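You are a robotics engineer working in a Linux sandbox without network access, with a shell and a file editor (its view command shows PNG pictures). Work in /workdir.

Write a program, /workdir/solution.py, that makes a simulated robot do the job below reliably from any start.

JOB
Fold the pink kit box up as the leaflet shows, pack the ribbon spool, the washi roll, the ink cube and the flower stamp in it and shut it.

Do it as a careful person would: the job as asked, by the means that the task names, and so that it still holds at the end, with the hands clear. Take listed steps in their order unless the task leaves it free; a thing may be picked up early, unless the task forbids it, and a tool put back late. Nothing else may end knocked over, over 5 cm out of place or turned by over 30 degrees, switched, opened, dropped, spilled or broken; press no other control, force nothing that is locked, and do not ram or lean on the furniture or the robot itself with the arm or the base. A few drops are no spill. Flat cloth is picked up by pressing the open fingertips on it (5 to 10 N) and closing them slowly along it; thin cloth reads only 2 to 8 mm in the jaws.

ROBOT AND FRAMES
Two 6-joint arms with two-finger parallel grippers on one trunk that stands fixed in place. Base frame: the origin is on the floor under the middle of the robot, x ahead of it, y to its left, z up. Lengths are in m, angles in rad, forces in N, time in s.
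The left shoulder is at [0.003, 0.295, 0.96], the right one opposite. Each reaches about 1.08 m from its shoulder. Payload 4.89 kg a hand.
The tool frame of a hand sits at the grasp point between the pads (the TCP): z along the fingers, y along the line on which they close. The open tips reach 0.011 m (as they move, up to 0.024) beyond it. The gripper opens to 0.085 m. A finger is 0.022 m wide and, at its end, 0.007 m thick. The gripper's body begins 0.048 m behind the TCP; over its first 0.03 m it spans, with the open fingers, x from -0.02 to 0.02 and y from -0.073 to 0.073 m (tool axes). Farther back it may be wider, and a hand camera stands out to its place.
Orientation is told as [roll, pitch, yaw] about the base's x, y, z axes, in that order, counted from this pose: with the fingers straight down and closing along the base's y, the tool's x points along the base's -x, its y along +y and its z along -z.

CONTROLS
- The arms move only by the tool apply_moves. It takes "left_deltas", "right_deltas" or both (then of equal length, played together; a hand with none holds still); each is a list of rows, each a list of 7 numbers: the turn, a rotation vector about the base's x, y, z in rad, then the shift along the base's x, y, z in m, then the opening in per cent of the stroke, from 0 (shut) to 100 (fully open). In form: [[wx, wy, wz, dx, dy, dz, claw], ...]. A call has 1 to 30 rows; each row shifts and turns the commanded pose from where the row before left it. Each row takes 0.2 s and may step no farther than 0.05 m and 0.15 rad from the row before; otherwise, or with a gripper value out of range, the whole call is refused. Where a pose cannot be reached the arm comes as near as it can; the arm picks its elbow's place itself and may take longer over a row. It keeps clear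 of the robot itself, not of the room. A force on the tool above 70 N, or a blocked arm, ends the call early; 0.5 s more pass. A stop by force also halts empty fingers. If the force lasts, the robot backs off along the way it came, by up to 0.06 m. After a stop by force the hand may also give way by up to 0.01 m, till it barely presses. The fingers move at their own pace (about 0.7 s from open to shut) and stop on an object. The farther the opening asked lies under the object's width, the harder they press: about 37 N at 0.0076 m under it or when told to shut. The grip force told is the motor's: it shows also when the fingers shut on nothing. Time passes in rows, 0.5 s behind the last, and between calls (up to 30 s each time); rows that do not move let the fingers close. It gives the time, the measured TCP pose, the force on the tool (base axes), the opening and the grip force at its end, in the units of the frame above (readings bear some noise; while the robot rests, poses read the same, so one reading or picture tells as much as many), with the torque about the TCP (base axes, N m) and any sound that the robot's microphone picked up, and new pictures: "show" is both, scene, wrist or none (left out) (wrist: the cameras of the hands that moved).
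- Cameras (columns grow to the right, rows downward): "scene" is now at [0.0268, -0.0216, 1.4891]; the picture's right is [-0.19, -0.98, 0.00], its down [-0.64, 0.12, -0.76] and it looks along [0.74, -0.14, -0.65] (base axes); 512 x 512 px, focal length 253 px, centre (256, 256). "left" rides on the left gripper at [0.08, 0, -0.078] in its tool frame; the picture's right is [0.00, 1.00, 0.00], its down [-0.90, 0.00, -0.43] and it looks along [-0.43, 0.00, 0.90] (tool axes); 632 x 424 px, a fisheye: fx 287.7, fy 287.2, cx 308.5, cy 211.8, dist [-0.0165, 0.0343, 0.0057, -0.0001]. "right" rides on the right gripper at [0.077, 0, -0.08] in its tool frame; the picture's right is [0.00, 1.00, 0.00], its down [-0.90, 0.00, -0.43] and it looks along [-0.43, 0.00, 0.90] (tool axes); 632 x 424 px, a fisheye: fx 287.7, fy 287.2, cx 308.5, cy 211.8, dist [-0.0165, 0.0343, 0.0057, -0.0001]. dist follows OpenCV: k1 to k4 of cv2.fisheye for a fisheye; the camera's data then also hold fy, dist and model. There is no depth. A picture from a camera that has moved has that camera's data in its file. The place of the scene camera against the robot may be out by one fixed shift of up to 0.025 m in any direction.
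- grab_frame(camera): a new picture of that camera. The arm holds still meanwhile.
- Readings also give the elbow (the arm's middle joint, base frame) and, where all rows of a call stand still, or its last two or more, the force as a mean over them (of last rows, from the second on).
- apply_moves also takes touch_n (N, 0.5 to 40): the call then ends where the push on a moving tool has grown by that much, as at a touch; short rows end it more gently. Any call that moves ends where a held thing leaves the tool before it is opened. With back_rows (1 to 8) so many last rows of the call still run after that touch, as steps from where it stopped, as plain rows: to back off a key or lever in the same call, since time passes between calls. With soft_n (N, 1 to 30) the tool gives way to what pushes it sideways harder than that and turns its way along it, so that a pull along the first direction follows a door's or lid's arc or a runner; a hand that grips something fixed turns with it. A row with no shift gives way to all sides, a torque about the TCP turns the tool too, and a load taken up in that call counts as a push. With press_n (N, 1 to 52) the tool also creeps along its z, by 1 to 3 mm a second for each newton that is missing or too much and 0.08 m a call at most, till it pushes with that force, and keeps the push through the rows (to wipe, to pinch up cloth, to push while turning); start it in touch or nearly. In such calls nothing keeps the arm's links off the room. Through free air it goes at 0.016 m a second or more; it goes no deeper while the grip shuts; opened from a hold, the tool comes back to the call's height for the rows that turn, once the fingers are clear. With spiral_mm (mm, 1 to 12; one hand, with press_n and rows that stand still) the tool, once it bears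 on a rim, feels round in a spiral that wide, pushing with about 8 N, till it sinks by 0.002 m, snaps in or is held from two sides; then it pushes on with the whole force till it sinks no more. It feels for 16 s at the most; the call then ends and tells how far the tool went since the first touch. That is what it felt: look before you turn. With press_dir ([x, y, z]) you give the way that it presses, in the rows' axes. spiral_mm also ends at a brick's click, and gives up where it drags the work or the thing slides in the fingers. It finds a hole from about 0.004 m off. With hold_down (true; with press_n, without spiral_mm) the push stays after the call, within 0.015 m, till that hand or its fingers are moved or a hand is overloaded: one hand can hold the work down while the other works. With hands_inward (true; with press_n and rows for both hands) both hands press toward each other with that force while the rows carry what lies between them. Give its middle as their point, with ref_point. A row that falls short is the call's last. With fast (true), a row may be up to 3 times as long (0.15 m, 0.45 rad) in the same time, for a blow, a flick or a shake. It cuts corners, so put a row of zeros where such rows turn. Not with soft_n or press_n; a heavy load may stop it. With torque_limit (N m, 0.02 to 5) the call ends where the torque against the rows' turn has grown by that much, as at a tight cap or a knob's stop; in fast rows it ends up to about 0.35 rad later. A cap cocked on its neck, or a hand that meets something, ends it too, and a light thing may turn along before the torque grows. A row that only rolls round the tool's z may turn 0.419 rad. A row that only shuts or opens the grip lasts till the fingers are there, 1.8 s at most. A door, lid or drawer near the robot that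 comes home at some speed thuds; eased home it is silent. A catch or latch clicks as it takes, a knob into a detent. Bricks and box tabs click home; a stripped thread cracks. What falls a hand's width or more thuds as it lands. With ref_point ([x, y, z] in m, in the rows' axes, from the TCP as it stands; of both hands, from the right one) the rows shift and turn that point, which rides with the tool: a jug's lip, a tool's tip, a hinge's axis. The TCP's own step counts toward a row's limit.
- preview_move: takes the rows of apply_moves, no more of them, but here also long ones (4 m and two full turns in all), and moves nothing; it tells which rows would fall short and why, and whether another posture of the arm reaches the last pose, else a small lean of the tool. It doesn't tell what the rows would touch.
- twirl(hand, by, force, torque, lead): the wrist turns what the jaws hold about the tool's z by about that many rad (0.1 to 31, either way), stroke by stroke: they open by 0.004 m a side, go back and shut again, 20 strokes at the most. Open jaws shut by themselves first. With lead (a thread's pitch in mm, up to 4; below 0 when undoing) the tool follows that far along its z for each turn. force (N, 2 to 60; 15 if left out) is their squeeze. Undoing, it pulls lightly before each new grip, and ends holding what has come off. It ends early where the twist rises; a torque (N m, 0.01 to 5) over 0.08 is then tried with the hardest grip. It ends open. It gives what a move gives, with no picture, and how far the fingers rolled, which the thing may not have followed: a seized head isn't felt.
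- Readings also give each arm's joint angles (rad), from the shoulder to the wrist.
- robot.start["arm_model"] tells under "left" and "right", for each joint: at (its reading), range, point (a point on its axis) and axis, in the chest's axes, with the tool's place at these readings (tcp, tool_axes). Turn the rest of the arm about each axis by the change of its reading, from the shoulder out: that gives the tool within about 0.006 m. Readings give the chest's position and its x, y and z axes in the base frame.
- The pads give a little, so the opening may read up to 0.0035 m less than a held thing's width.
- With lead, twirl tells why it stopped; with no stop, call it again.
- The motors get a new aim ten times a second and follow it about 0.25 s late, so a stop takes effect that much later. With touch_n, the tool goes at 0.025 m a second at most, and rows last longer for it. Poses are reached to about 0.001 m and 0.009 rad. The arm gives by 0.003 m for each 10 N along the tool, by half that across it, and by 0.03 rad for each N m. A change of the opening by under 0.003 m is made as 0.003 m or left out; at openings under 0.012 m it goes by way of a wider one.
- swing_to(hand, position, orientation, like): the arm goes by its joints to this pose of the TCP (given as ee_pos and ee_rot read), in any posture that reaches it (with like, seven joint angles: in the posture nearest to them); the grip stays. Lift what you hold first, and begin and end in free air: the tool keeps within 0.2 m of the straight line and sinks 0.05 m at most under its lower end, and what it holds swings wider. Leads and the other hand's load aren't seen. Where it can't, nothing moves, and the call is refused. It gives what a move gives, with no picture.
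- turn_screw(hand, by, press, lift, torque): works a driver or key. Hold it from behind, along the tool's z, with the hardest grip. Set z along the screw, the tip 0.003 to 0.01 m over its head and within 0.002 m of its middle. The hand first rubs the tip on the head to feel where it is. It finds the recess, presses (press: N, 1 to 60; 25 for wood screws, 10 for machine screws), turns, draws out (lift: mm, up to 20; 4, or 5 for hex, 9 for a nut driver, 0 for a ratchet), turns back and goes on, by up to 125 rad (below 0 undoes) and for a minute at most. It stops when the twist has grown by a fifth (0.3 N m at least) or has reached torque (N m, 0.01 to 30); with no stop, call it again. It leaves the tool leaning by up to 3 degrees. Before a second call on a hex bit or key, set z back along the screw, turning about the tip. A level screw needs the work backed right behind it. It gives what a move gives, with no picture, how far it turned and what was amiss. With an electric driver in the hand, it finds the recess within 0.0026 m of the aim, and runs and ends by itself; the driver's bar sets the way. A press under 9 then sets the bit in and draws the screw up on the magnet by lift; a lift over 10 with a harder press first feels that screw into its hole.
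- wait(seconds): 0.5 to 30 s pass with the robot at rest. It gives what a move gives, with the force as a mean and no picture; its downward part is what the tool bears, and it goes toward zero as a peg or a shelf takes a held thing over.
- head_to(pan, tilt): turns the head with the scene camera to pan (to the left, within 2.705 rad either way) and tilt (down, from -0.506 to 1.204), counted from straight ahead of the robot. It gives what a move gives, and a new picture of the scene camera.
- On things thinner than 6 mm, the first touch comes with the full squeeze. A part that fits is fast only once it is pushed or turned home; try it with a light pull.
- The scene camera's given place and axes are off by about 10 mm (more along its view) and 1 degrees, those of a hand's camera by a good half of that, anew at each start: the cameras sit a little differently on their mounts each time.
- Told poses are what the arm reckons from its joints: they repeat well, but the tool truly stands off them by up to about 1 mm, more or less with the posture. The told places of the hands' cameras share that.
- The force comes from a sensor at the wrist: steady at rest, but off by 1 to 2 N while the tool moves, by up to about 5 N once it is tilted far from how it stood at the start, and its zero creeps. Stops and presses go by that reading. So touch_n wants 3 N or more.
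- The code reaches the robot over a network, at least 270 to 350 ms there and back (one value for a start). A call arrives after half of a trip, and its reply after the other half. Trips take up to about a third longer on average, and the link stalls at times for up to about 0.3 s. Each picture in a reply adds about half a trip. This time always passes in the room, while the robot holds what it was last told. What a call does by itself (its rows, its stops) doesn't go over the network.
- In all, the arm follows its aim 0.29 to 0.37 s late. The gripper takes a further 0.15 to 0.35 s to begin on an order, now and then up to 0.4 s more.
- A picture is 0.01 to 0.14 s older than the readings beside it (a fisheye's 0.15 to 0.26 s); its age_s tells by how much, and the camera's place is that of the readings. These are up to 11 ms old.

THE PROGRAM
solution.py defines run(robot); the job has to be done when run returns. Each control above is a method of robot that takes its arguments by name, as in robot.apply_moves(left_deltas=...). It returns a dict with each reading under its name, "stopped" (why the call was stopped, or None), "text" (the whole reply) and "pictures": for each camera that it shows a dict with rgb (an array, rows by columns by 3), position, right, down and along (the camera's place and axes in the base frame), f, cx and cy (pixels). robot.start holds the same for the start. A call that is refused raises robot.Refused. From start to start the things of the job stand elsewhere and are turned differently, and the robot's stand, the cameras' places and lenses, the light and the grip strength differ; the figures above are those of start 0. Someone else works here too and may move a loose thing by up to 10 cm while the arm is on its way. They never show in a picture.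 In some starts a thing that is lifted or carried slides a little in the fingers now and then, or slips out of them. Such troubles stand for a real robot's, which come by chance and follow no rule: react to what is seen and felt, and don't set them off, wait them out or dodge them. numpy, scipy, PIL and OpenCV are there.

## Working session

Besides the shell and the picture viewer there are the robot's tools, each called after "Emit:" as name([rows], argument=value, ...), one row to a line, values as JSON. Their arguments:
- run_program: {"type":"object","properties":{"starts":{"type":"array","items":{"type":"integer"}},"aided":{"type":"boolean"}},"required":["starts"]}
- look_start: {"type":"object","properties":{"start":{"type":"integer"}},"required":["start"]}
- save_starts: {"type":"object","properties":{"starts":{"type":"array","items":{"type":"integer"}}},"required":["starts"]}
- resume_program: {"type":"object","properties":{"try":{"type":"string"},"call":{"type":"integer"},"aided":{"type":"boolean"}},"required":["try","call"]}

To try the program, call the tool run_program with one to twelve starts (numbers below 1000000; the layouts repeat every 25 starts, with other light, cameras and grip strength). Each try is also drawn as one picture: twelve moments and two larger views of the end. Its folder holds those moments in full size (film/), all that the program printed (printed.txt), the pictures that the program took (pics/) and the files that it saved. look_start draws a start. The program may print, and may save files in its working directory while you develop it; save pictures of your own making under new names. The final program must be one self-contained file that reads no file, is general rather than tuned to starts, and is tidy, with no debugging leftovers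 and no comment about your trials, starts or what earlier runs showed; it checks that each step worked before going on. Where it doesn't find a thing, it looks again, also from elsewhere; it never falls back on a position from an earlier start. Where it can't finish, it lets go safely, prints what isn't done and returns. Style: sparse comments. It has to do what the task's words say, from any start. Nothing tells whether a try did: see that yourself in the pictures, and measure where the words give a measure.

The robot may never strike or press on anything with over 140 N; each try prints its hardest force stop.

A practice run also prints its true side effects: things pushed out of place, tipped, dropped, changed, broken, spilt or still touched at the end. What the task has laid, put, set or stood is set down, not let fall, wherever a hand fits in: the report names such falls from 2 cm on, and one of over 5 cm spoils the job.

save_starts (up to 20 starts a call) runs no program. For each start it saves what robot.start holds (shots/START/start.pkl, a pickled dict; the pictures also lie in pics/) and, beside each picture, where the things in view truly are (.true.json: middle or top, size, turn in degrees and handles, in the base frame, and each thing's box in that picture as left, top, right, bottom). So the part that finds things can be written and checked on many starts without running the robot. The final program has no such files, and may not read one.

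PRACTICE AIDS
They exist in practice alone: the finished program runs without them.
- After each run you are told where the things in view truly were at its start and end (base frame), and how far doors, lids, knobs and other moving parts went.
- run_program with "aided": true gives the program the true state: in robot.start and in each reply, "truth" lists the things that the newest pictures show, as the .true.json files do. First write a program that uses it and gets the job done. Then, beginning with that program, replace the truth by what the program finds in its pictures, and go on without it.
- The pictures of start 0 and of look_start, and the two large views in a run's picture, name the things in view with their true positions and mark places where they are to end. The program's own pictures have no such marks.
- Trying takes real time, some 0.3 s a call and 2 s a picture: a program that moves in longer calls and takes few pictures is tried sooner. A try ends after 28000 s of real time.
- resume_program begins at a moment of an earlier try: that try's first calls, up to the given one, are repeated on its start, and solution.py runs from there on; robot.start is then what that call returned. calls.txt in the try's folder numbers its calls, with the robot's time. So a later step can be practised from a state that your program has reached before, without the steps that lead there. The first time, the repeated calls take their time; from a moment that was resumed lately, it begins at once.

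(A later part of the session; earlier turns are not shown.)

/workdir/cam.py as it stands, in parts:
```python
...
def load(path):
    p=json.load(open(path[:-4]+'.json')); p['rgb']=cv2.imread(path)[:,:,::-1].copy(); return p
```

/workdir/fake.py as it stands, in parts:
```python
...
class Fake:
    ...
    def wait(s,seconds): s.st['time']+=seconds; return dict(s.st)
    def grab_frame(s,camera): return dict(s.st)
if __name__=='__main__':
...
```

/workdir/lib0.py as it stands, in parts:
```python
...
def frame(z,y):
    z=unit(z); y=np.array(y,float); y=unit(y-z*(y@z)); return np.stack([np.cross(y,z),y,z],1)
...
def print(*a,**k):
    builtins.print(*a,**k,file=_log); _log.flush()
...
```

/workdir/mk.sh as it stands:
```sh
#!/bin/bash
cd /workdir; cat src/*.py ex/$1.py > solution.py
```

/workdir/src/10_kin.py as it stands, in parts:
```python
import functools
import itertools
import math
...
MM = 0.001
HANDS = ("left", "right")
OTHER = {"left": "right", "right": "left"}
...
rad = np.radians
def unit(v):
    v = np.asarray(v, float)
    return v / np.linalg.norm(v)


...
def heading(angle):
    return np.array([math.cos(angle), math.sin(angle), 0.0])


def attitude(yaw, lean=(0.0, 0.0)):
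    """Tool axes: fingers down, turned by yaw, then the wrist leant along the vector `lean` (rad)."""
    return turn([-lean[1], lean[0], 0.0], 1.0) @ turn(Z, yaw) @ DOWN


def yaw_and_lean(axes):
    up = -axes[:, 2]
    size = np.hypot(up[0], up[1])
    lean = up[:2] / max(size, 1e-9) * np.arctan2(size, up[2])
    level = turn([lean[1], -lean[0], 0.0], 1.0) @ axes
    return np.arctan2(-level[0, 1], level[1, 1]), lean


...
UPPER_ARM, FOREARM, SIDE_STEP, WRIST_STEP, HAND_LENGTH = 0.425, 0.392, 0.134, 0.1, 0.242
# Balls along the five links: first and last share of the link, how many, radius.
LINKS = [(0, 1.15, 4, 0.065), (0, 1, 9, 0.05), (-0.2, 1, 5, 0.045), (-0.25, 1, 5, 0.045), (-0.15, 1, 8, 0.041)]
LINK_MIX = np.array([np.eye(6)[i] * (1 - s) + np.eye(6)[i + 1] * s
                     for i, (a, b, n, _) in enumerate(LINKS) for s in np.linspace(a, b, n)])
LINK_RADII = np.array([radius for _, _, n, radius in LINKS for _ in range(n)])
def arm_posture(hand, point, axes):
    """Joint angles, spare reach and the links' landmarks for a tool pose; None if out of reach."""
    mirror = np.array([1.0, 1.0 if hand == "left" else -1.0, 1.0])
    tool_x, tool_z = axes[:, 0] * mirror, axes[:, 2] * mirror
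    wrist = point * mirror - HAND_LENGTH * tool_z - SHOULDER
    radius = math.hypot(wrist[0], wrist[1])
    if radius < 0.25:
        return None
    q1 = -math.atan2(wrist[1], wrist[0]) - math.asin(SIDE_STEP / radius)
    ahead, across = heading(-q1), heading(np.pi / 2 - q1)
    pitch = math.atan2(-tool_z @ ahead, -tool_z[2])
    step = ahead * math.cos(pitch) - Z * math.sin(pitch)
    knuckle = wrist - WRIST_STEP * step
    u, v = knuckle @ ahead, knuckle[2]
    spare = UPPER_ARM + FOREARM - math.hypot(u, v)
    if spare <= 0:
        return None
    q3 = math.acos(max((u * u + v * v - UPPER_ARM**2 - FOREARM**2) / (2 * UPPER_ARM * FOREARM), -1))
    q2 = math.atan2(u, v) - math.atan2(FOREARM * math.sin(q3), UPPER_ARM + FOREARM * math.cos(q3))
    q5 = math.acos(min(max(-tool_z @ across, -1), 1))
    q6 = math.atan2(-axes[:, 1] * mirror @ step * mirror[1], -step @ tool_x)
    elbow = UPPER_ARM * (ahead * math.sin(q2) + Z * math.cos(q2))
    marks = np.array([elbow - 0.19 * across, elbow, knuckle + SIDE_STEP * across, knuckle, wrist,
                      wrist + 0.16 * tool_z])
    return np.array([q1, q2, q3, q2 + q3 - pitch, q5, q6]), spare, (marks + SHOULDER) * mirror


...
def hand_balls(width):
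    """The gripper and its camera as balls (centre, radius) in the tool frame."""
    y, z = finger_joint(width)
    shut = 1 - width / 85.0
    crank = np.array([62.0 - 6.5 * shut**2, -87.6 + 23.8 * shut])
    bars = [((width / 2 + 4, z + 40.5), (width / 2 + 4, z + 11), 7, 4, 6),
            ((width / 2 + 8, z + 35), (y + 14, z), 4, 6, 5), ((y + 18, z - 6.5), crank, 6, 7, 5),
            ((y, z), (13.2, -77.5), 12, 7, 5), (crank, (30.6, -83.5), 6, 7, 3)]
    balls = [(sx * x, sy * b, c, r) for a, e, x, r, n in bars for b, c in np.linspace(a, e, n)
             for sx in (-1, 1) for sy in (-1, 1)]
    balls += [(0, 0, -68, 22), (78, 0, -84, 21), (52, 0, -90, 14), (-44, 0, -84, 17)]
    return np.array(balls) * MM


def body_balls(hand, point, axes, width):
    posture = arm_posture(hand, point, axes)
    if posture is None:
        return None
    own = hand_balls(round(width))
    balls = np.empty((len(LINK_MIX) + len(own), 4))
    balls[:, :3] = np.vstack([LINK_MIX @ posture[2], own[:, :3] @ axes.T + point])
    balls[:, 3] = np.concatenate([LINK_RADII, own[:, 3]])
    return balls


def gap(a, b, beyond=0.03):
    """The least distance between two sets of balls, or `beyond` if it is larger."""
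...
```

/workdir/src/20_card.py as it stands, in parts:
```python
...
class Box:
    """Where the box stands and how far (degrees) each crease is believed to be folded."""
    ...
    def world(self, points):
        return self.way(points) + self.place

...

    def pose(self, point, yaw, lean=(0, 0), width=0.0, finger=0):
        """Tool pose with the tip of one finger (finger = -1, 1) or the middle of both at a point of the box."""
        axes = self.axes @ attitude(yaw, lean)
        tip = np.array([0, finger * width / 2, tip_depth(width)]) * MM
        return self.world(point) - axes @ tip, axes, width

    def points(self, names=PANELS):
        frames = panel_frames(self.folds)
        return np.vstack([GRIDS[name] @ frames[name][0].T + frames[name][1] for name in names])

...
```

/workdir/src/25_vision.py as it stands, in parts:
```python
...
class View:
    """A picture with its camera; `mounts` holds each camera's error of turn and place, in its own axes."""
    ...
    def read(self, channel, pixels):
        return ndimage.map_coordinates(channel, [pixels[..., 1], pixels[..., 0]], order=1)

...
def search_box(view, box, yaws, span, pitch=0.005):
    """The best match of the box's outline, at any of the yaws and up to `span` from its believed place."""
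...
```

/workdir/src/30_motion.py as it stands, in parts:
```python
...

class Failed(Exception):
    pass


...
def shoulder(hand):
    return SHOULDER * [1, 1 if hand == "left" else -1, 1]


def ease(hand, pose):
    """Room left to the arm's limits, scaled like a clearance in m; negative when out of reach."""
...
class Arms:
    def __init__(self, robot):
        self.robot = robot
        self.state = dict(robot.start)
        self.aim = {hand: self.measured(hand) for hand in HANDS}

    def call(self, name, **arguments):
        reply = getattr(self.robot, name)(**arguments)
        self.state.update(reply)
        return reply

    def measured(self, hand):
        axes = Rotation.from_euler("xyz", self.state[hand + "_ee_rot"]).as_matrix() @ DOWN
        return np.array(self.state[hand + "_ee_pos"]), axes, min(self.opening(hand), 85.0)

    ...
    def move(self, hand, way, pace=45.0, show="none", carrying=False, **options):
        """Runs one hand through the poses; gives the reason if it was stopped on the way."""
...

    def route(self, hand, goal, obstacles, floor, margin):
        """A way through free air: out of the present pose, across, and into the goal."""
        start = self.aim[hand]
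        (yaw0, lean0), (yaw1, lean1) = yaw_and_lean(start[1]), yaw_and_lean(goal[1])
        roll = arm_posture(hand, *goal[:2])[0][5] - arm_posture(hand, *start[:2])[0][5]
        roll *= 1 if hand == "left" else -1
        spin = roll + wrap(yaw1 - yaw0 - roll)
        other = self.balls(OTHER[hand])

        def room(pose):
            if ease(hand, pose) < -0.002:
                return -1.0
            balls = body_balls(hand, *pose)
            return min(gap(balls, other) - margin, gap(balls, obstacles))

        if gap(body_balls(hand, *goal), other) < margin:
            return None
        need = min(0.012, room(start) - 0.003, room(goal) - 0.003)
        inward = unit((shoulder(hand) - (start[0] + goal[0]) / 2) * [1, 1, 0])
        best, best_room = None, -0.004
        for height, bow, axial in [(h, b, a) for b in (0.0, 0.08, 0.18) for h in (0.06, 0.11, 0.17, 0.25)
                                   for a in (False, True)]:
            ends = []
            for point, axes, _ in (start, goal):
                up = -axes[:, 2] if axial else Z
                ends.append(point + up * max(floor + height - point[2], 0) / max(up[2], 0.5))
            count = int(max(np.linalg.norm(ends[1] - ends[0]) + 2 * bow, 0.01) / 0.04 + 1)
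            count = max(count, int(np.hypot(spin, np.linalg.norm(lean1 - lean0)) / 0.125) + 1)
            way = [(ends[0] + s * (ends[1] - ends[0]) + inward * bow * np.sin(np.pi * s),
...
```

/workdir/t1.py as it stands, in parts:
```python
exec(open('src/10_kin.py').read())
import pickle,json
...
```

View /workdir/v.png

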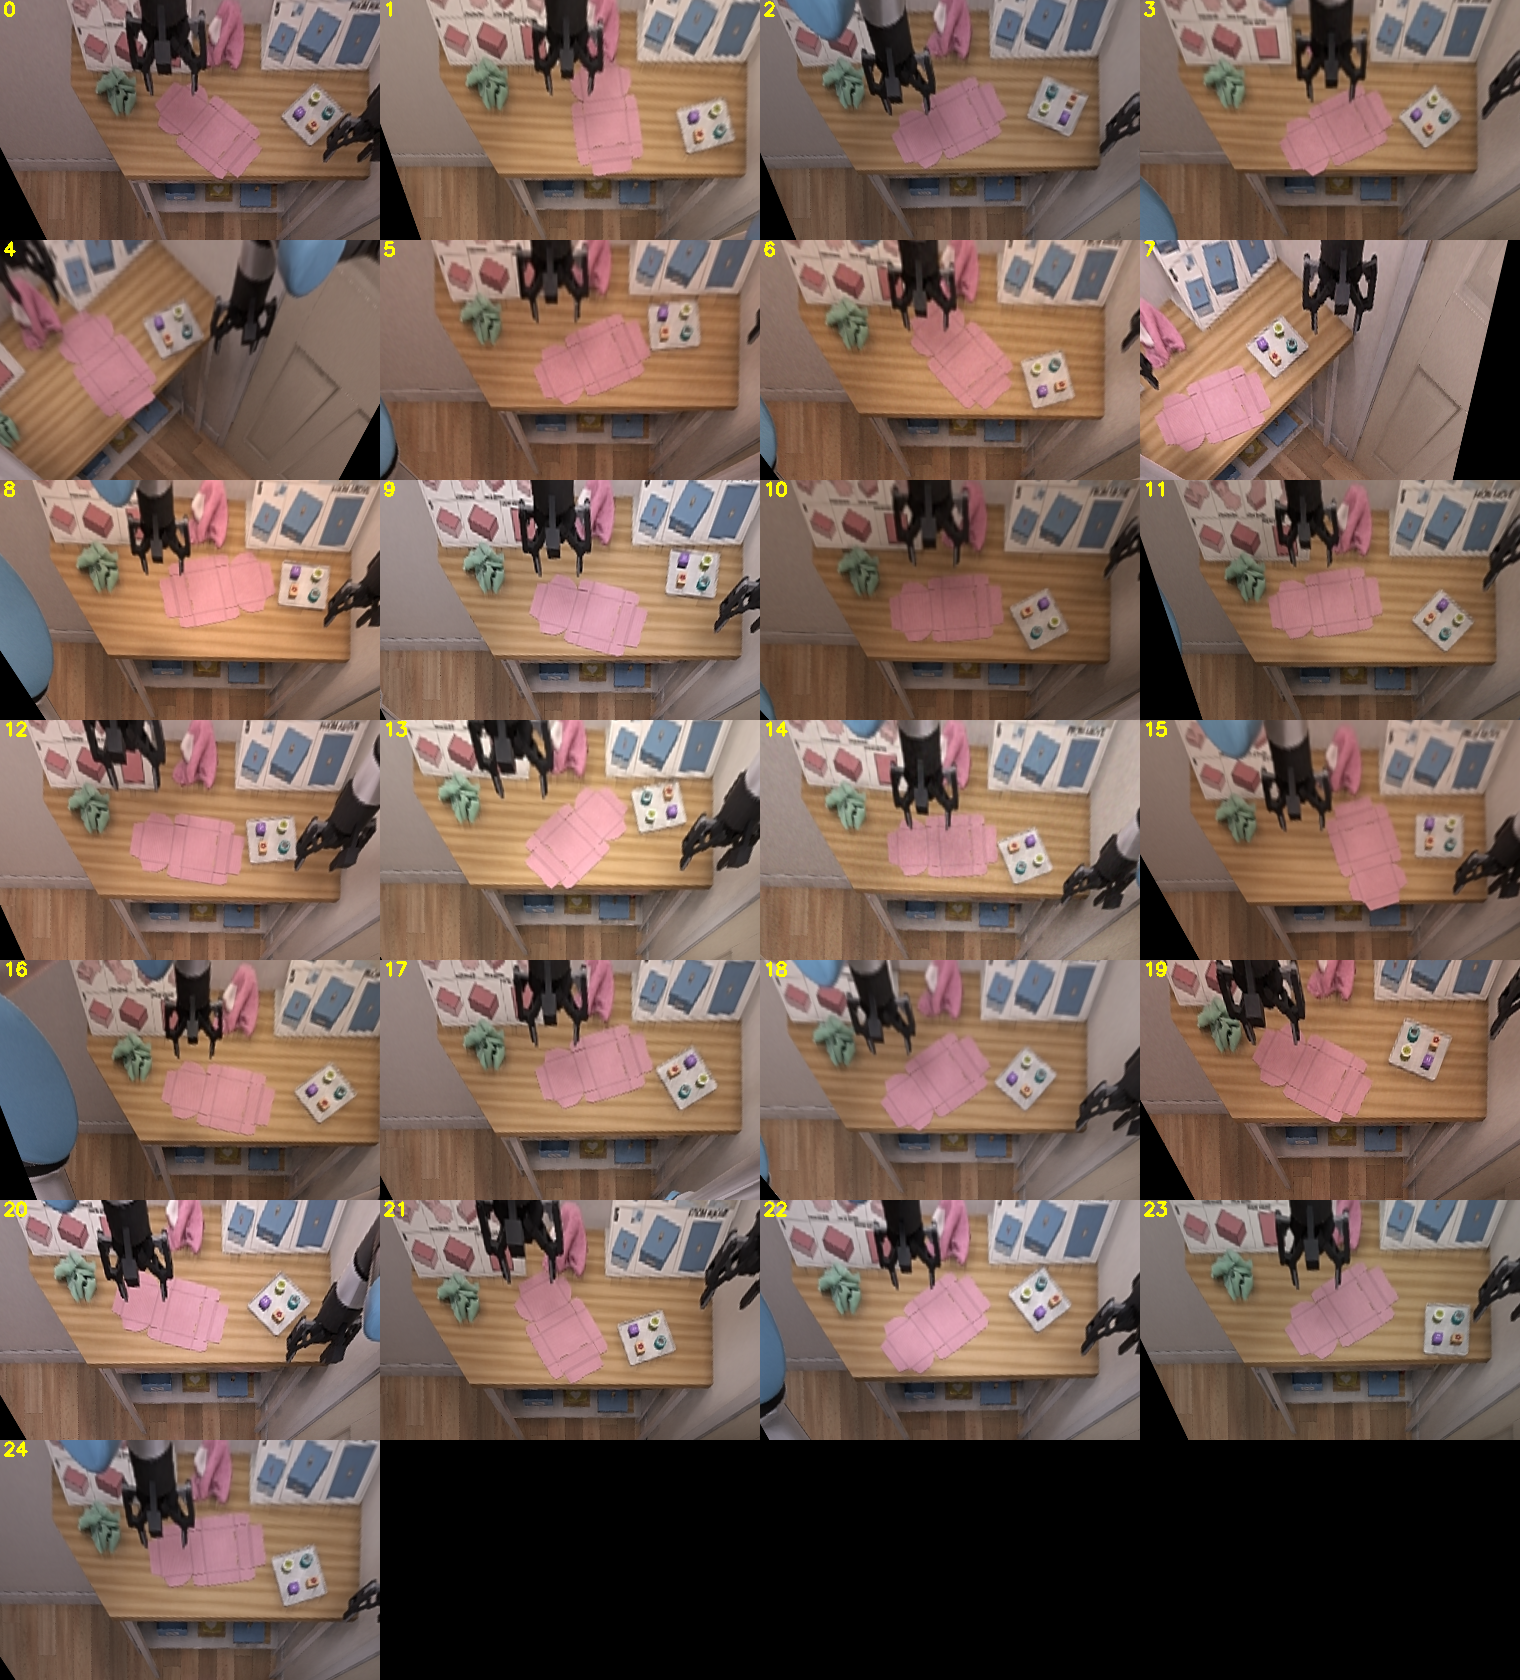

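```bash
cd /workdir && mkdir -p old && cp -r src old/src_v1 && python3 - <<'E'
import re
p='src/10_kin.py'; s=open(p).read()
s=s.replace('''# Balls along the five links: first and last share of the link, how many, radius.
LINKS = [(0, 1.15, 4, 0.065), (0, 1, 9, 0.05), (-0.2, 1, 5, 0.045), (-0.25, 1, 5, 0.045), (-0.15, 1, 8, 0.041)]
LINK_MIX = np.array([np.eye(6)[i] * (1 - s) + np.eye(6)[i + 1] * s
''','''# Balls along the links: first and last share of the link, how many, radius.
LINKS = [(0, 1.15, 4, 0.065), (0, 1, 9, 0.05), (-0.2, 1, 5, 0.045), (-0.25, 1, 5, 0.045)]
LINK_MIX = np.array([np.eye(5)[i] * (1 - s) + np.eye(5)[i + 1] * s
''')
s=s.replace('''    marks = np.array([elbow - 0.19 * across, elbow, knuckle + SIDE_STEP * across, knuckle, wrist,
                      wrist + 0.16 * tool_z])
''','''    marks = np.array([elbow - 0.19 * across, elbow, knuckle + SIDE_STEP * across, knuckle, wrist])
''')
s=s.replace('''    balls += [(0, 0, -68, 22), (78, 0, -84, 21), (52, 0, -90, 14), (-44, 0, -84, 17)]
    return np.array(balls) * MM
''','''    balls += [(0, 0, -68, 22), (78, 0, -84, 21), (52, 0, -90, 14), (-44, 0, -84, 17)]
    return np.array(balls + [(0, 0, z, 41) for z in np.linspace(-266, -82, 8)]) * MM


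def carried(balls, point, axes):
    return np.hstack([balls[:, :3] @ axes.T + point, balls[:, 3:]])


def tool_balls(point, axes, width):
    return carried(hand_balls(round(width)), point, axes)
''')
s=s.replace('''    own = hand_balls(round(width))
    balls = np.empty((len(LINK_MIX) + len(own), 4))
    balls[:, :3] = np.vstack([LINK_MIX @ posture[2], own[:, :3] @ axes.T + point])
    balls[:, 3] = np.concatenate([LINK_RADII, own[:, 3]])
    return balls
''','''    return np.vstack([np.hstack([LINK_MIX @ posture[2], LINK_RADII[:, None]]), tool_balls(point, axes, width)])
''')
s=s.replace('import functools\n','import collections\nimport functools\n')
open(p,'w').write(s)

p='src/20_card.py'; s=open(p).read()
a=s.index('    def pose(self'); b=s.index('    def points(self')
s=s[:a]+'''    def put(self, pose):
        """Takes a tool pose from the box's frame to the base frame."""
        return self.place + self.axes @ pose[0], self.axes @ pose[1], pose[2]

'''+s[b:]
open(p,'w').write(s)

p='src/30_motion.py'; s=open(p).read()
s=s.replace('def route(self, hand, goal, obstacles, floor, margin):','def route(self, hand, goal, clearance, floor, margin):')
s=s.replace('''            balls = body_balls(hand, *pose)
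            return min(gap(balls, other) - margin, gap(balls, obstacles))
''','''            balls = np.vstack([body_balls(hand, *pose), carried(self.load[hand], *pose[:2])])
            return min(gap(balls, other) - margin, clearance(balls))
''')
s=s.replace('''        self.aim = {hand: self.measured(hand) for hand in HANDS}
''','''        self.aim = {hand: self.measured(hand) for hand in HANDS}
        self.load = {hand: NOTHING for hand in HANDS}
''')
s=s.replace('''class Failed(Exception):''','''NOTHING = np.zeros((0, 4))


class Failed(Exception):''').replace('hands\n\nNOTHING','hands\n\nNOTHING')
s=s.replace("for h in (0.06, 0.11, 0.17, 0.25)","for h in (0.06, 0.085, 0.12, 0.18, 0.25)")
open(p,'w').write(s)
E
cat > src/40_job.py <<'E'


# ---------------------------------------------------------------- the job

LEVEL = 0.74  # first guess of the table's height
CAMERA, SIGHT = np.array([0.08, 0.0, -0.08]), unit([-0.2, 0.0, 0.98])


class Job:
    def __init__(self, robot):
        self.arms = Arms(robot)
        self.mounts = {name: np.zeros(6) for name in MOUNT_PLAY}
        self.box = self.table = self.holder = None

    def clearance(self):
        card = self.box.balls()
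        return lambda balls: min(gap(balls, card), self.table.room(balls) if self.table else 1.0)

    def park(self, hand):
        towards = self.box.place - shoulder(hand)
        bearing = math.atan2(towards[1], towards[0]) + rad(15 if hand == "left" else -15)
        point = (shoulder(hand) + 0.46 * heading(bearing)) * [1, 1, 0] + (self.box.place[2] + 0.23) * Z
        _, axes, width = self.arms.aim[hand]
        goals = [(point, attitude(yaw_and_lean(axes)[0] + a), width) for a in (0, 0.6, -0.6)]
        self.travel(hand, max(goals, key=lambda goal: min(ease(hand, goal), 0.02)), make_room=False)

    def travel(self, hand, goal, make_room=True):
        make_room = make_room and self.holder is None
        way = self.arms.route(hand, goal, self.clearance(), self.box.place[2], 0.025 if make_room else 0.0)
        if way is None and make_room:
            self.park(OTHER[hand])
            return self.travel(hand, goal, False)
        if way is None:
            raise Failed(f"no free way for the {hand} hand")
        stopped = self.arms.move(hand, way)
        if stopped:
            raise Failed(f"the {hand} hand was stopped on its way: {stopped}")
        self.arms.aim[hand] = self.arms.measured(hand)[:2] + (goal[2],)

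    def picture(self, camera):
        return View(camera, self.arms.call("grab_frame", camera=camera)["pictures"][camera], self.mounts)

    def vantage(self, hand, target, distance, yaw=None):
        """The cost and pose of a view of the target from above, with the tool as near to the yaw as can be."""
        yaw = yaw_and_lean(self.arms.aim[hand][1])[0] if yaw is None else yaw
        inward, clearance = unit((shoulder(hand) - target)[:2]), self.clearance()
        choices = itertools.product(rad(range(-180, 180, 20)), (0.0, 0.15, 0.3, 0.45, 0.6, 0.75))
        for cost, spin, lean in sorted((0.4 * abs(spin) + lean, spin, lean) for spin, lean in choices):
            axes = attitude(yaw + spin, lean * inward)
            pose = target - axes @ (CAMERA + distance * SIGHT), axes, 0.0
            if ease(hand, pose) > 0.01:
                balls = body_balls(hand, *pose)
                if clearance(balls) > 0.02 and (self.holder is None or gap(balls, self.arms.balls(self.holder)) > 0.02):
                    return cost, pose
        return np.inf, None

    def survey(self):
        view = self.picture("scene")
        score, self.box = search_box(view, Box([0.75, 0.05, LEVEL], 0), rad(range(0, 360, 6)), 0.5, 0.008)
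        views = []
        for hand in HANDS:
            self.park(OTHER[hand])
            middle = self.box.world([0, 50, 0])
            towards = middle - shoulder(hand)
            yaw = math.atan2(towards[1], towards[0])
            for spin, distance in ((-90, 0.33), (0, 0.24), (90, 0.33), (180, 0.3)):
                cost, pose = self.vantage(hand, middle, distance, yaw + rad(spin))
                LOG(hand, spin, cost, pose and (pose[0].round(3), yaw_and_lean(pose[1])))
                self.travel(hand, pose)
                views.append(self.picture(hand))
        self.park("right")
        views.append(self.picture("scene"))
        return views
E
cat > ex/s1.py <<'E'


def experiment(job):
    views=job.survey()
    LOG('t',job.arms.state['time'])
    tray=np.array(TRUTH['goods tray']['centre']); hand='left' if tray[1]>-0.1 else 'right'
    c,p=job.vantage(hand,tray,0.25); job.travel(hand,p); views.append(job.picture(hand))
    c,p=job.vantage(hand,tray,0.17); job.travel(hand,p); views.append(job.picture(hand))
    pickle.dump(([(v.name,v.picture) for v in views],TRUTH),open('views.pkl','wb'))
    LOG('t',job.arms.state['time'])
E
cat > src/90_dev.py <<'E'


import os, re, builtins, traceback, pickle, time as _time
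np.set_printoptions(suppress=True, linewidth=200)
_m = re.search(r'start(\d+)', os.getcwd()); START = int(_m.group(1)) if _m else -1
_log = open('log.txt', 'w')
def LOG(*a):
    builtins.print(*a, file=_log); _log.flush()
TRUTH = {}; NCALL = [0]; FIT = {}; NPIC = [0]
_SHORT = {'left side': 'Ls', 'right side': 'Rs', 'left front ear': 'Lfe', 'right front ear': 'Rfe', 'left back ear': 'Lbe', 'right back ear': 'Rbe', 'front wall': 'fr', 'wall top': 'top', 'inner wall': 'in', 'back wall': 'bk', 'lid': 'lid', 'lid flap': 'flap', 'left lid wing': 'Lw', 'right lid wing': 'Rw'}
def _truth(r):
    t = r.get('truth') or []
    t = t['things'] if isinstance(t, dict) else t
    return {x['name']: x for x in t}
_call = Arms.call
def _logged(self, name, **k):
    r = _call(self, name, **k); NCALL[0] += 1
    self.fresh = _truth(r) if r.get('pictures') else {}
    TRUTH.update(self.fresh)
    if r.get('stopped') and 'as much as was asked' not in r['stopped']: LOG('   #%d STOP' % NCALL[0], r['stopped'][:120])
    for l in r.get('text', '').split('\n'):
        if re.search('sound|heard|click|thud|short|clear of', l): LOG('   #%d TXT' % NCALL[0], l[:150])
    return r
Arms.call = _logged
def run(robot):
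    TRUTH.update(_truth(robot.start))
    job = Job(robot)
    try: experiment(job)
    except Exception: LOG(traceback.format_exc())
E
./mk.sh s1; python3 - <<'E'
s=open('/workdir/fake.py').read()
s=s.replace("    def grab_frame(s,camera): return dict(s.st)","    def grab_frame(s,camera): return dict(s.st,pictures={camera:s.start['pictures'][camera]})")
open('/workdir/fake.py','w').write(s)
E
python3 fake.py 0 4 7 15 23 && cat /tmp/fake_start{0,4,7,23}/log.txt
```

```text
left -90 0.0 (array([ 0.768, -0.084,  0.983]), (np.float64(-2.174000306489304), array([-0., -0.])))
left 0 0.15 (array([ 0.782, -0.078,  0.898]), (np.float64(-0.6032039796944076), array([-0.12352834,  0.08509259])))
left 90 0.0 (array([ 0.783, -0.061,  0.983]), (np.float64(0.9675923471004889), array([-0., -0.])))
left 180 0.13962634015954636 (array([ 0.764, -0.057,  0.954]), (np.float64(2.1893228234965196), array([-0., -0.])))
right -90 0.0 (array([ 0.782, -0.085,  0.983]), (np.float64(-1.119038602833399), array([-0., -0.])))
right 0 0.0 (array([ 0.804, -0.059,  0.895]), (np.float64(0.4517577239614975), array([-0., -0.])))
right 90 0.0 (array([ 0.769, -0.06 ,  0.983]), (np.float64(2.022554050756394), array([-0., -0.])))
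right 180 0.13962634015954636 (array([ 0.762, -0.087,  0.954]), (np.float64(-2.34076907922943), array([-0., -0.])))
t 44.599999999999994
t 49.599999999999994
left -90 0.0 (array([0.781, 0.313, 0.983]), (np.float64(-1.6982906786102396), array([-0., -0.])))
left 0 0.0 (array([0.814, 0.323, 0.895]), (np.float64(-0.12749435181534316), array([-0., -0.])))
left 90 0.0 (array([0.784, 0.341, 0.983]), (np.float64(1.4433019749795535), array([-0., -0.])))
left 180 0.13962634015954636 (array([0.765, 0.337, 0.954]), (np.float64(2.665032451375584), array([-0., -0.])))
right -90 0.45 (array([0.719, 0.242, 0.959]), (np.float64(-0.7684330390364615), array([-0.31275425, -0.32355027])))
right 0 0.45 (array([0.756, 0.3  , 0.894]), (np.float64(0.8023632877584351), array([-0.31275425, -0.32355027])))
right 90 0.45 (array([0.699, 0.261, 0.959]), (np.float64(2.3731596145533316), array([-0.31275425, -0.32355027])))
right 180 0.4396263401595464 (array([0.721, 0.274, 0.939]), (np.float64(-2.688295216230224), array([-0.20850283, -0.21570018])))
t 46.39999999999999
Traceback (most recent call last):
  File "solution.py", line 684, in run
    try: experiment(job)
         ~~~~~~~~~~^^^^^
  File "solution.py", line 691, in experiment
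    tray=np.array(TRUTH['goods tray']['centre']); hand='left' if tray[1]>-0.1 else 'right'
                  ~~~~~^^^^^^^^^^^^^^
KeyError: 'goods tray'

left -90 0.0 (array([0.611, 0.45 , 0.983]), (np.float64(-1.4915010542479998), array([-0., -0.])))
left 0 0.0 (array([0.642, 0.466, 0.895]), (np.float64(0.07929527254689668), array([-0., -0.])))
left 90 0.0 (array([0.609, 0.478, 0.983]), (np.float64(1.6500915993417933), array([-0., -0.])))
left 180 0.0 (array([0.59 , 0.462, 0.954]), (np.float64(-3.062297381042897), array([-0., -0.])))
right -90 0.45 (array([0.566, 0.366, 0.959]), (np.float64(-0.5564520796174534), array([-0.23767959, -0.38211047])))
right 0 0.45 (array([0.589, 0.431, 0.894]), (np.float64(1.014344247177443), array([-0.23767959, -0.38211047])))
right 90 0.45 (array([0.542, 0.381, 0.959]), (np.float64(2.58514057397234), array([-0.23767959, -0.38211047])))
right 180 0.4396263401595464 (array([0.561, 0.398, 0.939]), (np.float64(-2.476314256811216), array([-0.15845306, -0.25474031])))
t 46.19999999999999
Traceback (most recent call last):
  File "solution.py", line 684, in run
    try: experiment(job)
         ~~~~~~~~~~^^^^^
  File "solution.py", line 691, in experiment
    tray=np.array(TRUTH['goods tray']['centre']); hand='left' if tray[1]>-0.1 else 'right'
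                  ~~~~~^^^^^^^^^^^^^^
KeyError: 'goods tray'

left -90 0.15 (array([ 0.807, -0.044,  0.981]), (np.float64(-2.1109335854021034), array([-0.12864572,  0.07713806])))
left 0 0.15 (array([ 0.852, -0.055,  0.898]), (np.float64(-0.5401372586072068), array([-0.12864572,  0.07713806])))
left 90 0.15 (array([ 0.821, -0.02 ,  0.981]), (np.float64(1.0306590681876897), array([-0.12864572,  0.07713806])))
left 180 0.28962634015954636 (array([ 0.805, -0.019,  0.949]), (np.float64(2.2523895445837203), array([-0.12864572,  0.07713806])))
right -90 0.0 (array([ 0.851, -0.063,  0.983]), (np.float64(-1.131068987828864), array([-0., -0.])))
right 0 0.13962634015954636 (array([ 0.877, -0.048,  0.895]), (np.float64(0.09066148856716665), array([-0., -0.])))
right 90 0.0 (array([ 0.839, -0.038,  0.983]), (np.float64(2.010523665760929), array([-0., -0.])))
right 180 0.13962634015954636 (array([ 0.825, -0.053,  0.954]), (np.float64(-3.050931165022627), array([-0., -0.])))
t 48.4
t 52.6
```

Emit:
run_program(starts=[100,101,104,107,108,109,113,114,115,119,121,123], aided=true)

```text
start 100: the program ran to its end; ended at 63 s after 26 calls; force stops 0; side effects: none; picture: runs/024_start100/film.png
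truly, at the start (base frame, m): pink kit box middle [0.78, -0.091, 0.741], turned -40.0 degrees; ribbon spool middle [0.92, -0.47, 0.754], turned -133.0 degrees; pink kit box inside top [0.781, -0.09, 0.743], turned -40.0 degrees; washi roll middle [0.866, -0.523, 0.752], turned -133.0 degrees; ink cube middle [0.86, -0.409, 0.754], turned -138.0 degrees; flower stamp middle [0.807, -0.46, 0.754], turned -138.0 degrees; pink kit box left side middle [0.698, -0.024, 0.741], turned to -0.0 degrees (shut 90.0, open 0.0); pink kit box left back ear middle [0.756, 0.045, 0.741], turned to 0.0 degrees (shut 90.0, open 0.0); pink kit box left front ear middle [0.64, -0.095, 0.741], turned to -0.0 degrees (shut 90.0, open 0.0); pink kit box left lid wing middle [0.821, 0.107, 0.741], turned to 0.0 degrees (shut 90.0, open 0.0); pink kit box back wall middle [0.838, -0.021, 0.741], turned to -0.0 degrees (shut 90.0, open 0.0); pink kit box front wall middle [0.722, -0.161, 0.741], turned to -0.0 degrees (shut 90.0, open 0.0); pink kit box lid middle [0.892, 0.045, 0.741], turned to -0.0 degrees (shut 90.0, open 0.0); pink kit box wall top middle [0.705, -0.182, 0.741], turned to -0.0 degrees (shut 90.0, open 0.0); pink kit box inner wall middle [0.687, -0.203, 0.741], turned to 0.0 degrees (shut 90.0, open 0.0); pink kit box right side middle [0.861, -0.159, 0.741], turned to -0.0 degrees (shut 90.0, open 0.0)
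truly, at the end (base frame, m): pink kit box middle [0.78, -0.091, 0.741], turned -40.0 degrees; ribbon spool middle [0.92, -0.47, 0.754], turned -133.0 degrees; pink kit box inside top [0.781, -0.09, 0.743], turned -40.0 degrees; washi roll middle [0.866, -0.523, 0.752], turned -133.0 degrees; ink cube middle [0.86, -0.409, 0.754], turned -138.0 degrees; flower stamp middle [0.807, -0.46, 0.754], turned -138.0 degrees; goods tray middle [0.863, -0.466, 0.746], turned -136.0 degrees; pink kit box right front ear middle [0.802, -0.23, 0.741], turned to -0.0 degrees (shut 90.0, open 0.0); leaflet middle [1.149, -0.475, 0.873], turned -90.0 degrees; pink kit box inner wall middle [0.687, -0.203, 0.741], turned to 0.0 degrees (shut 90.0, open 0.0); pink kit box wall top middle [0.705, -0.182, 0.741], turned to -0.0 degrees (shut 90.0, open 0.0); pink kit box right side middle [0.861, -0.159, 0.741], turned to -0.0 degrees (shut 90.0, open 0.0); pink kit box front wall middle [0.722, -0.161, 0.741], turned to -0.0 degrees (shut 90.0, open 0.0); pink kit box left back ear middle [0.756, 0.045, 0.741], turned to 0.0 degrees (shut 90.0, open 0.0); pink kit box left side middle [0.698, -0.024, 0.741], turned to -0.0 degrees (shut 90.0, open 0.0); pink kit box right back ear middle [0.919, -0.089, 0.741], turned to 0.0 degrees (shut 90.0, open 0.0)
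truly, parts that move: pink kit box left side turns from 90 (shut) to 0 (open) degrees: -0 at the start, -0 to -0 on the way, -0 at the end; pink kit box left back ear turns from 90 (shut) to 0 (open) degrees: 0 at the start, 0 to 0 on the way, 0 at the end; pink kit box left front ear turns from 90 (shut) to 0 (open) degrees: -0 at the start, -0 to -0 on the way, -0 at the end; pink kit box left lid wing turns from 90 (shut) to 0 (open) degrees: 0 at the start, 0 to 0 on the way, 0 at the end; pink kit box back wall turns from 90 (shut) to 0 (open) degrees: -0 at the start, -0 to -0 on the way, -0 at the end; pink kit box front wall turns from 90 (shut) to 0 (open) degrees: -0 at the start, -0 to -0 on the way, -0 at the end; pink kit box lid turns from 90 (shut) to 0 (open) degrees: -0 at the start, -0 to -0 on the way, -0 at the end; pink kit box wall top turns from 90 (shut) to 0 (open) degrees: -0 at the start, -0 to -0 on the way, -0 at the end

start 101: the program ran to its end; ended at 58 s after 25 calls; force stops 0; side effects: none; picture: runs/024_start101/film.png
truly, at the start (base frame, m): pink kit box middle [0.742, -0.148, 0.742], turned -82.0 degrees; ribbon spool middle [0.8, -0.561, 0.754], turned -162.0 degrees; pink kit box inside top [0.744, -0.148, 0.743], turned -82.0 degrees; washi roll middle [0.726, -0.581, 0.752], turned -162.0 degrees; ink cube middle [0.777, -0.478, 0.754], turned -167.0 degrees; flower stamp middle [0.706, -0.498, 0.754], turned -167.0 degrees; pink kit box left front ear middle [0.636, -0.056, 0.742], turned to -0.0 degrees (shut 90.0, open 0.0); pink kit box inner wall middle [0.598, -0.168, 0.742], turned to 0.0 degrees (shut 90.0, open 0.0); pink kit box wall top middle [0.625, -0.164, 0.742], turned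 to 0.0 degrees (shut 90.0, open 0.0); pink kit box front wall middle [0.652, -0.16, 0.742], turned to -0.0 degrees (shut 90.0, open 0.0); pink kit box left side middle [0.728, -0.043, 0.742], turned to 0.0 degrees (shut 90.0, open 0.0); pink kit box right front ear middle [0.665, -0.265, 0.742], turned to -0.0 degrees (shut 90.0, open 0.0); pink kit box left back ear middle [0.817, -0.031, 0.741], turned to 0.0 degrees (shut 90.0, open 0.0); pink kit box right side middle [0.756, -0.253, 0.742], turned to -0.0 degrees (shut 90.0, open 0.0); pink kit box back wall middle [0.832, -0.136, 0.742], turned to 0.2 degrees (shut 90.0, open 0.0); door middle [0.0, -0.722, 0.999], turned to 0.0 degrees (shut 0.0, open 100.0)
truly, at the end (base frame, m): pink kit box middle [0.742, -0.148, 0.742], turned -82.0 degrees; ribbon spool middle [0.8, -0.561, 0.754], turned -162.0 degrees; pink kit box inside top [0.744, -0.148, 0.743], turned -82.0 degrees; washi roll middle [0.726, -0.581, 0.752], turned -162.0 degrees; ink cube middle [0.777, -0.478, 0.754], turned -167.0 degrees; flower stamp middle [0.706, -0.498, 0.754], turned -167.0 degrees; goods tray middle [0.752, -0.53, 0.746], turned -165.0 degrees; pink kit box right front ear middle [0.665, -0.265, 0.742], turned to -0.0 degrees (shut 90.0, open 0.0); pink kit box right side middle [0.756, -0.253, 0.742], turned to -0.0 degrees (shut 90.0, open 0.0); pink kit box right back ear middle [0.846, -0.24, 0.742], turned to 0.0 degrees (shut 90.0, open 0.0); leaflet middle [1.099, -0.475, 0.873], turned -90.0 degrees; pink kit box left front ear middle [0.636, -0.056, 0.742], turned to -0.0 degrees (shut 90.0, open 0.0); pink kit box right lid wing middle [0.932, -0.218, 0.742], turned to -0.0 degrees (shut 90.0, open 0.0);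 pink kit box front wall middle [0.652, -0.16, 0.742], turned to -0.0 degrees (shut 90.0, open 0.0); pink kit box wall top middle [0.625, -0.164, 0.742], turned to 0.0 degrees (shut 90.0, open 0.0); pink kit box inner wall middle [0.598, -0.168, 0.742], turned to 0.0 degrees (shut 90.0, open 0.0)
truly, parts that move: pink kit box left front ear turns from 90 (shut) to 0 (open) degrees: -0 at the start, -0 to -0 on the way, -0 at the end; pink kit box inner wall turns from 90 (shut) to 0 (open) degrees: 0 at the start, 0 to 0 on the way, 0 at the end; pink kit box wall top turns from 90 (shut) to 0 (open) degrees: 0 at the start, 0 to 0 on the way, 0 at the end; pink kit box front wall turns from 90 (shut) to 0 (open) degrees: -0 at the start, -0 to -0 on the way, -0 at the end; pink kit box left side turns from 90 (shut) to 0 (open) degrees: 0 at the start, 0 to 0 on the way, 0 at the end; pink kit box right front ear turns from 90 (shut) to 0 (open) degrees: -0 at the start, -0 to -0 on the way, -0 at the end; pink kit box left back ear turns from 90 (shut) to 0 (open) degrees: 0 at the start, 0 to 0 on the way, 0 at the end; pink kit box right side turns from 90 (shut) to 0 (open) degrees: -0 at the start, -0 to -0 on the way, -0 at the end

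start 104: the program ran to its end; ended at 52 s after 22 calls; force stops 0; side effects: none; picture: runs/024_start104/film.png
truly, at the start (base frame, m): pink kit box middle [0.754, 0.279, 0.742], turned -53.0 degrees; ribbon spool middle [0.984, 0.021, 0.754], turned -150.0 degrees; pink kit box inside top [0.756, 0.28, 0.743], turned -53.0 degrees; washi roll middle [0.916, -0.013, 0.752], turned -150.0 degrees; ink cube middle [0.945, 0.098, 0.754], turned -156.0 degrees; flower stamp middle [0.879, 0.064, 0.754], turned -156.0 degrees; pink kit box left front ear middle [0.617, 0.307, 0.742], turned to -0.0 degrees (shut 90.0, open 0.0); pink kit box left side middle [0.69, 0.363, 0.742], turned to -0.0 degrees (shut 90.0, open 0.0); pink kit box front wall middle [0.682, 0.224, 0.742], turned to -0.0 degrees (shut 90.0, open 0.0); pink kit box wall top middle [0.66, 0.207, 0.742], turned to -0.0 degrees (shut 90.0, open 0.0); pink kit box left back ear middle [0.762, 0.417, 0.742], turned to 0.0 degrees (shut 90.0, open 0.0); pink kit box inner wall middle [0.639, 0.191, 0.742], turned to 0.0 degrees (shut 90.0, open 0.0); pink kit box back wall middle [0.826, 0.334, 0.742], turned to 0.1 degrees (shut 90.0, open 0.0); pink kit box right front ear middle [0.745, 0.139, 0.742], turned to -0.0 degrees (shut 90.0, open 0.0); pink kit box right side middle [0.818, 0.195, 0.742], turned to 0.0 degrees (shut 90.0, open 0.0); pink kit box left lid wing middle [0.839, 0.463, 0.742], turned to -0.0 degrees (shut 90.0, open 0.0)
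truly, at the end (base frame, m): pink kit box middle [0.754, 0.279, 0.742], turned -53.0 degrees; ribbon spool middle [0.984, 0.021, 0.754], turned -150.0 degrees; pink kit box inside top [0.756, 0.28, 0.743], turned -53.0 degrees; washi roll middle [0.916, -0.013, 0.752], turned -150.0 degrees; ink cube middle [0.945, 0.098, 0.754], turned -156.0 degrees; flower stamp middle [0.879, 0.064, 0.754], turned -156.0 degrees; pink kit box left front ear middle [0.617, 0.307, 0.742], turned to -0.0 degrees (shut 90.0, open 0.0); pink kit box left side middle [0.69, 0.363, 0.742], turned to -0.0 degrees (shut 90.0, open 0.0); pink kit box left back ear middle [0.762, 0.417, 0.742], turned to 0.0 degrees (shut 90.0, open 0.0); muslin middle [0.529, 0.743, 0.76], its own corners [[0.459, 0.688, 0.746], [0.498, 0.685, 0.741], [0.627, 0.756, 0.742], [0.483, 0.805, 0.741]], 25% lying open; pink kit box front wall middle [0.682, 0.224, 0.742], turned to -0.0 degrees (shut 90.0, open 0.0); pink kit box wall top middle [0.66, 0.207, 0.742], turned to -0.0 degrees (shut 90.0, open 0.0); pink kit box inner wall middle [0.639, 0.191, 0.742], turned to 0.0 degrees (shut 90.0, open 0.0); pink kit box left lid wing middle [0.839, 0.463, 0.742], turned to -0.0 degrees (shut 90.0, open 0.0); pink kit box back wall middle [0.826, 0.334, 0.742], turned to 0.1 degrees (shut 90.0, open 0.0); leaflet middle [0.683, 0.849, 0.873], turned -45.0 degrees
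truly, parts that move: pink kit box left front ear turns from 90 (shut) to 0 (open) degrees: -0 at the start, -0 to -0 on the way, -0 at the end; pink kit box left side turns from 90 (shut) to 0 (open) degrees: -0 at the start, -0 to -0 on the way, -0 at the end; pink kit box front wall turns from 90 (shut) to 0 (open) degrees: -0 at the start, -0 to -0 on the way, -0 at the end; pink kit box wall top turns from 90 (shut) to 0 (open) degrees: -0 at the start, -0 to -0 on the way, -0 at the end; pink kit box left back ear turns from 90 (shut) to 0 (open) degrees: 0 at the start, 0 to 0 on the way, 0 at the end; pink kit box inner wall turns from 90 (shut) to 0 (open) degrees: 0 at the start, 0 to 0 on the way, 0 at the end; pink kit box back wall turns from 90 (shut) to 0 (open) degrees: 0.1 at the start, 0.1 to 0.1 on the way, 0.1 at the end; pink kit box right front ear turns from 90 (shut) to 0 (open) degrees: -0 at the start, -0 to -0 on the way, -0 at the end

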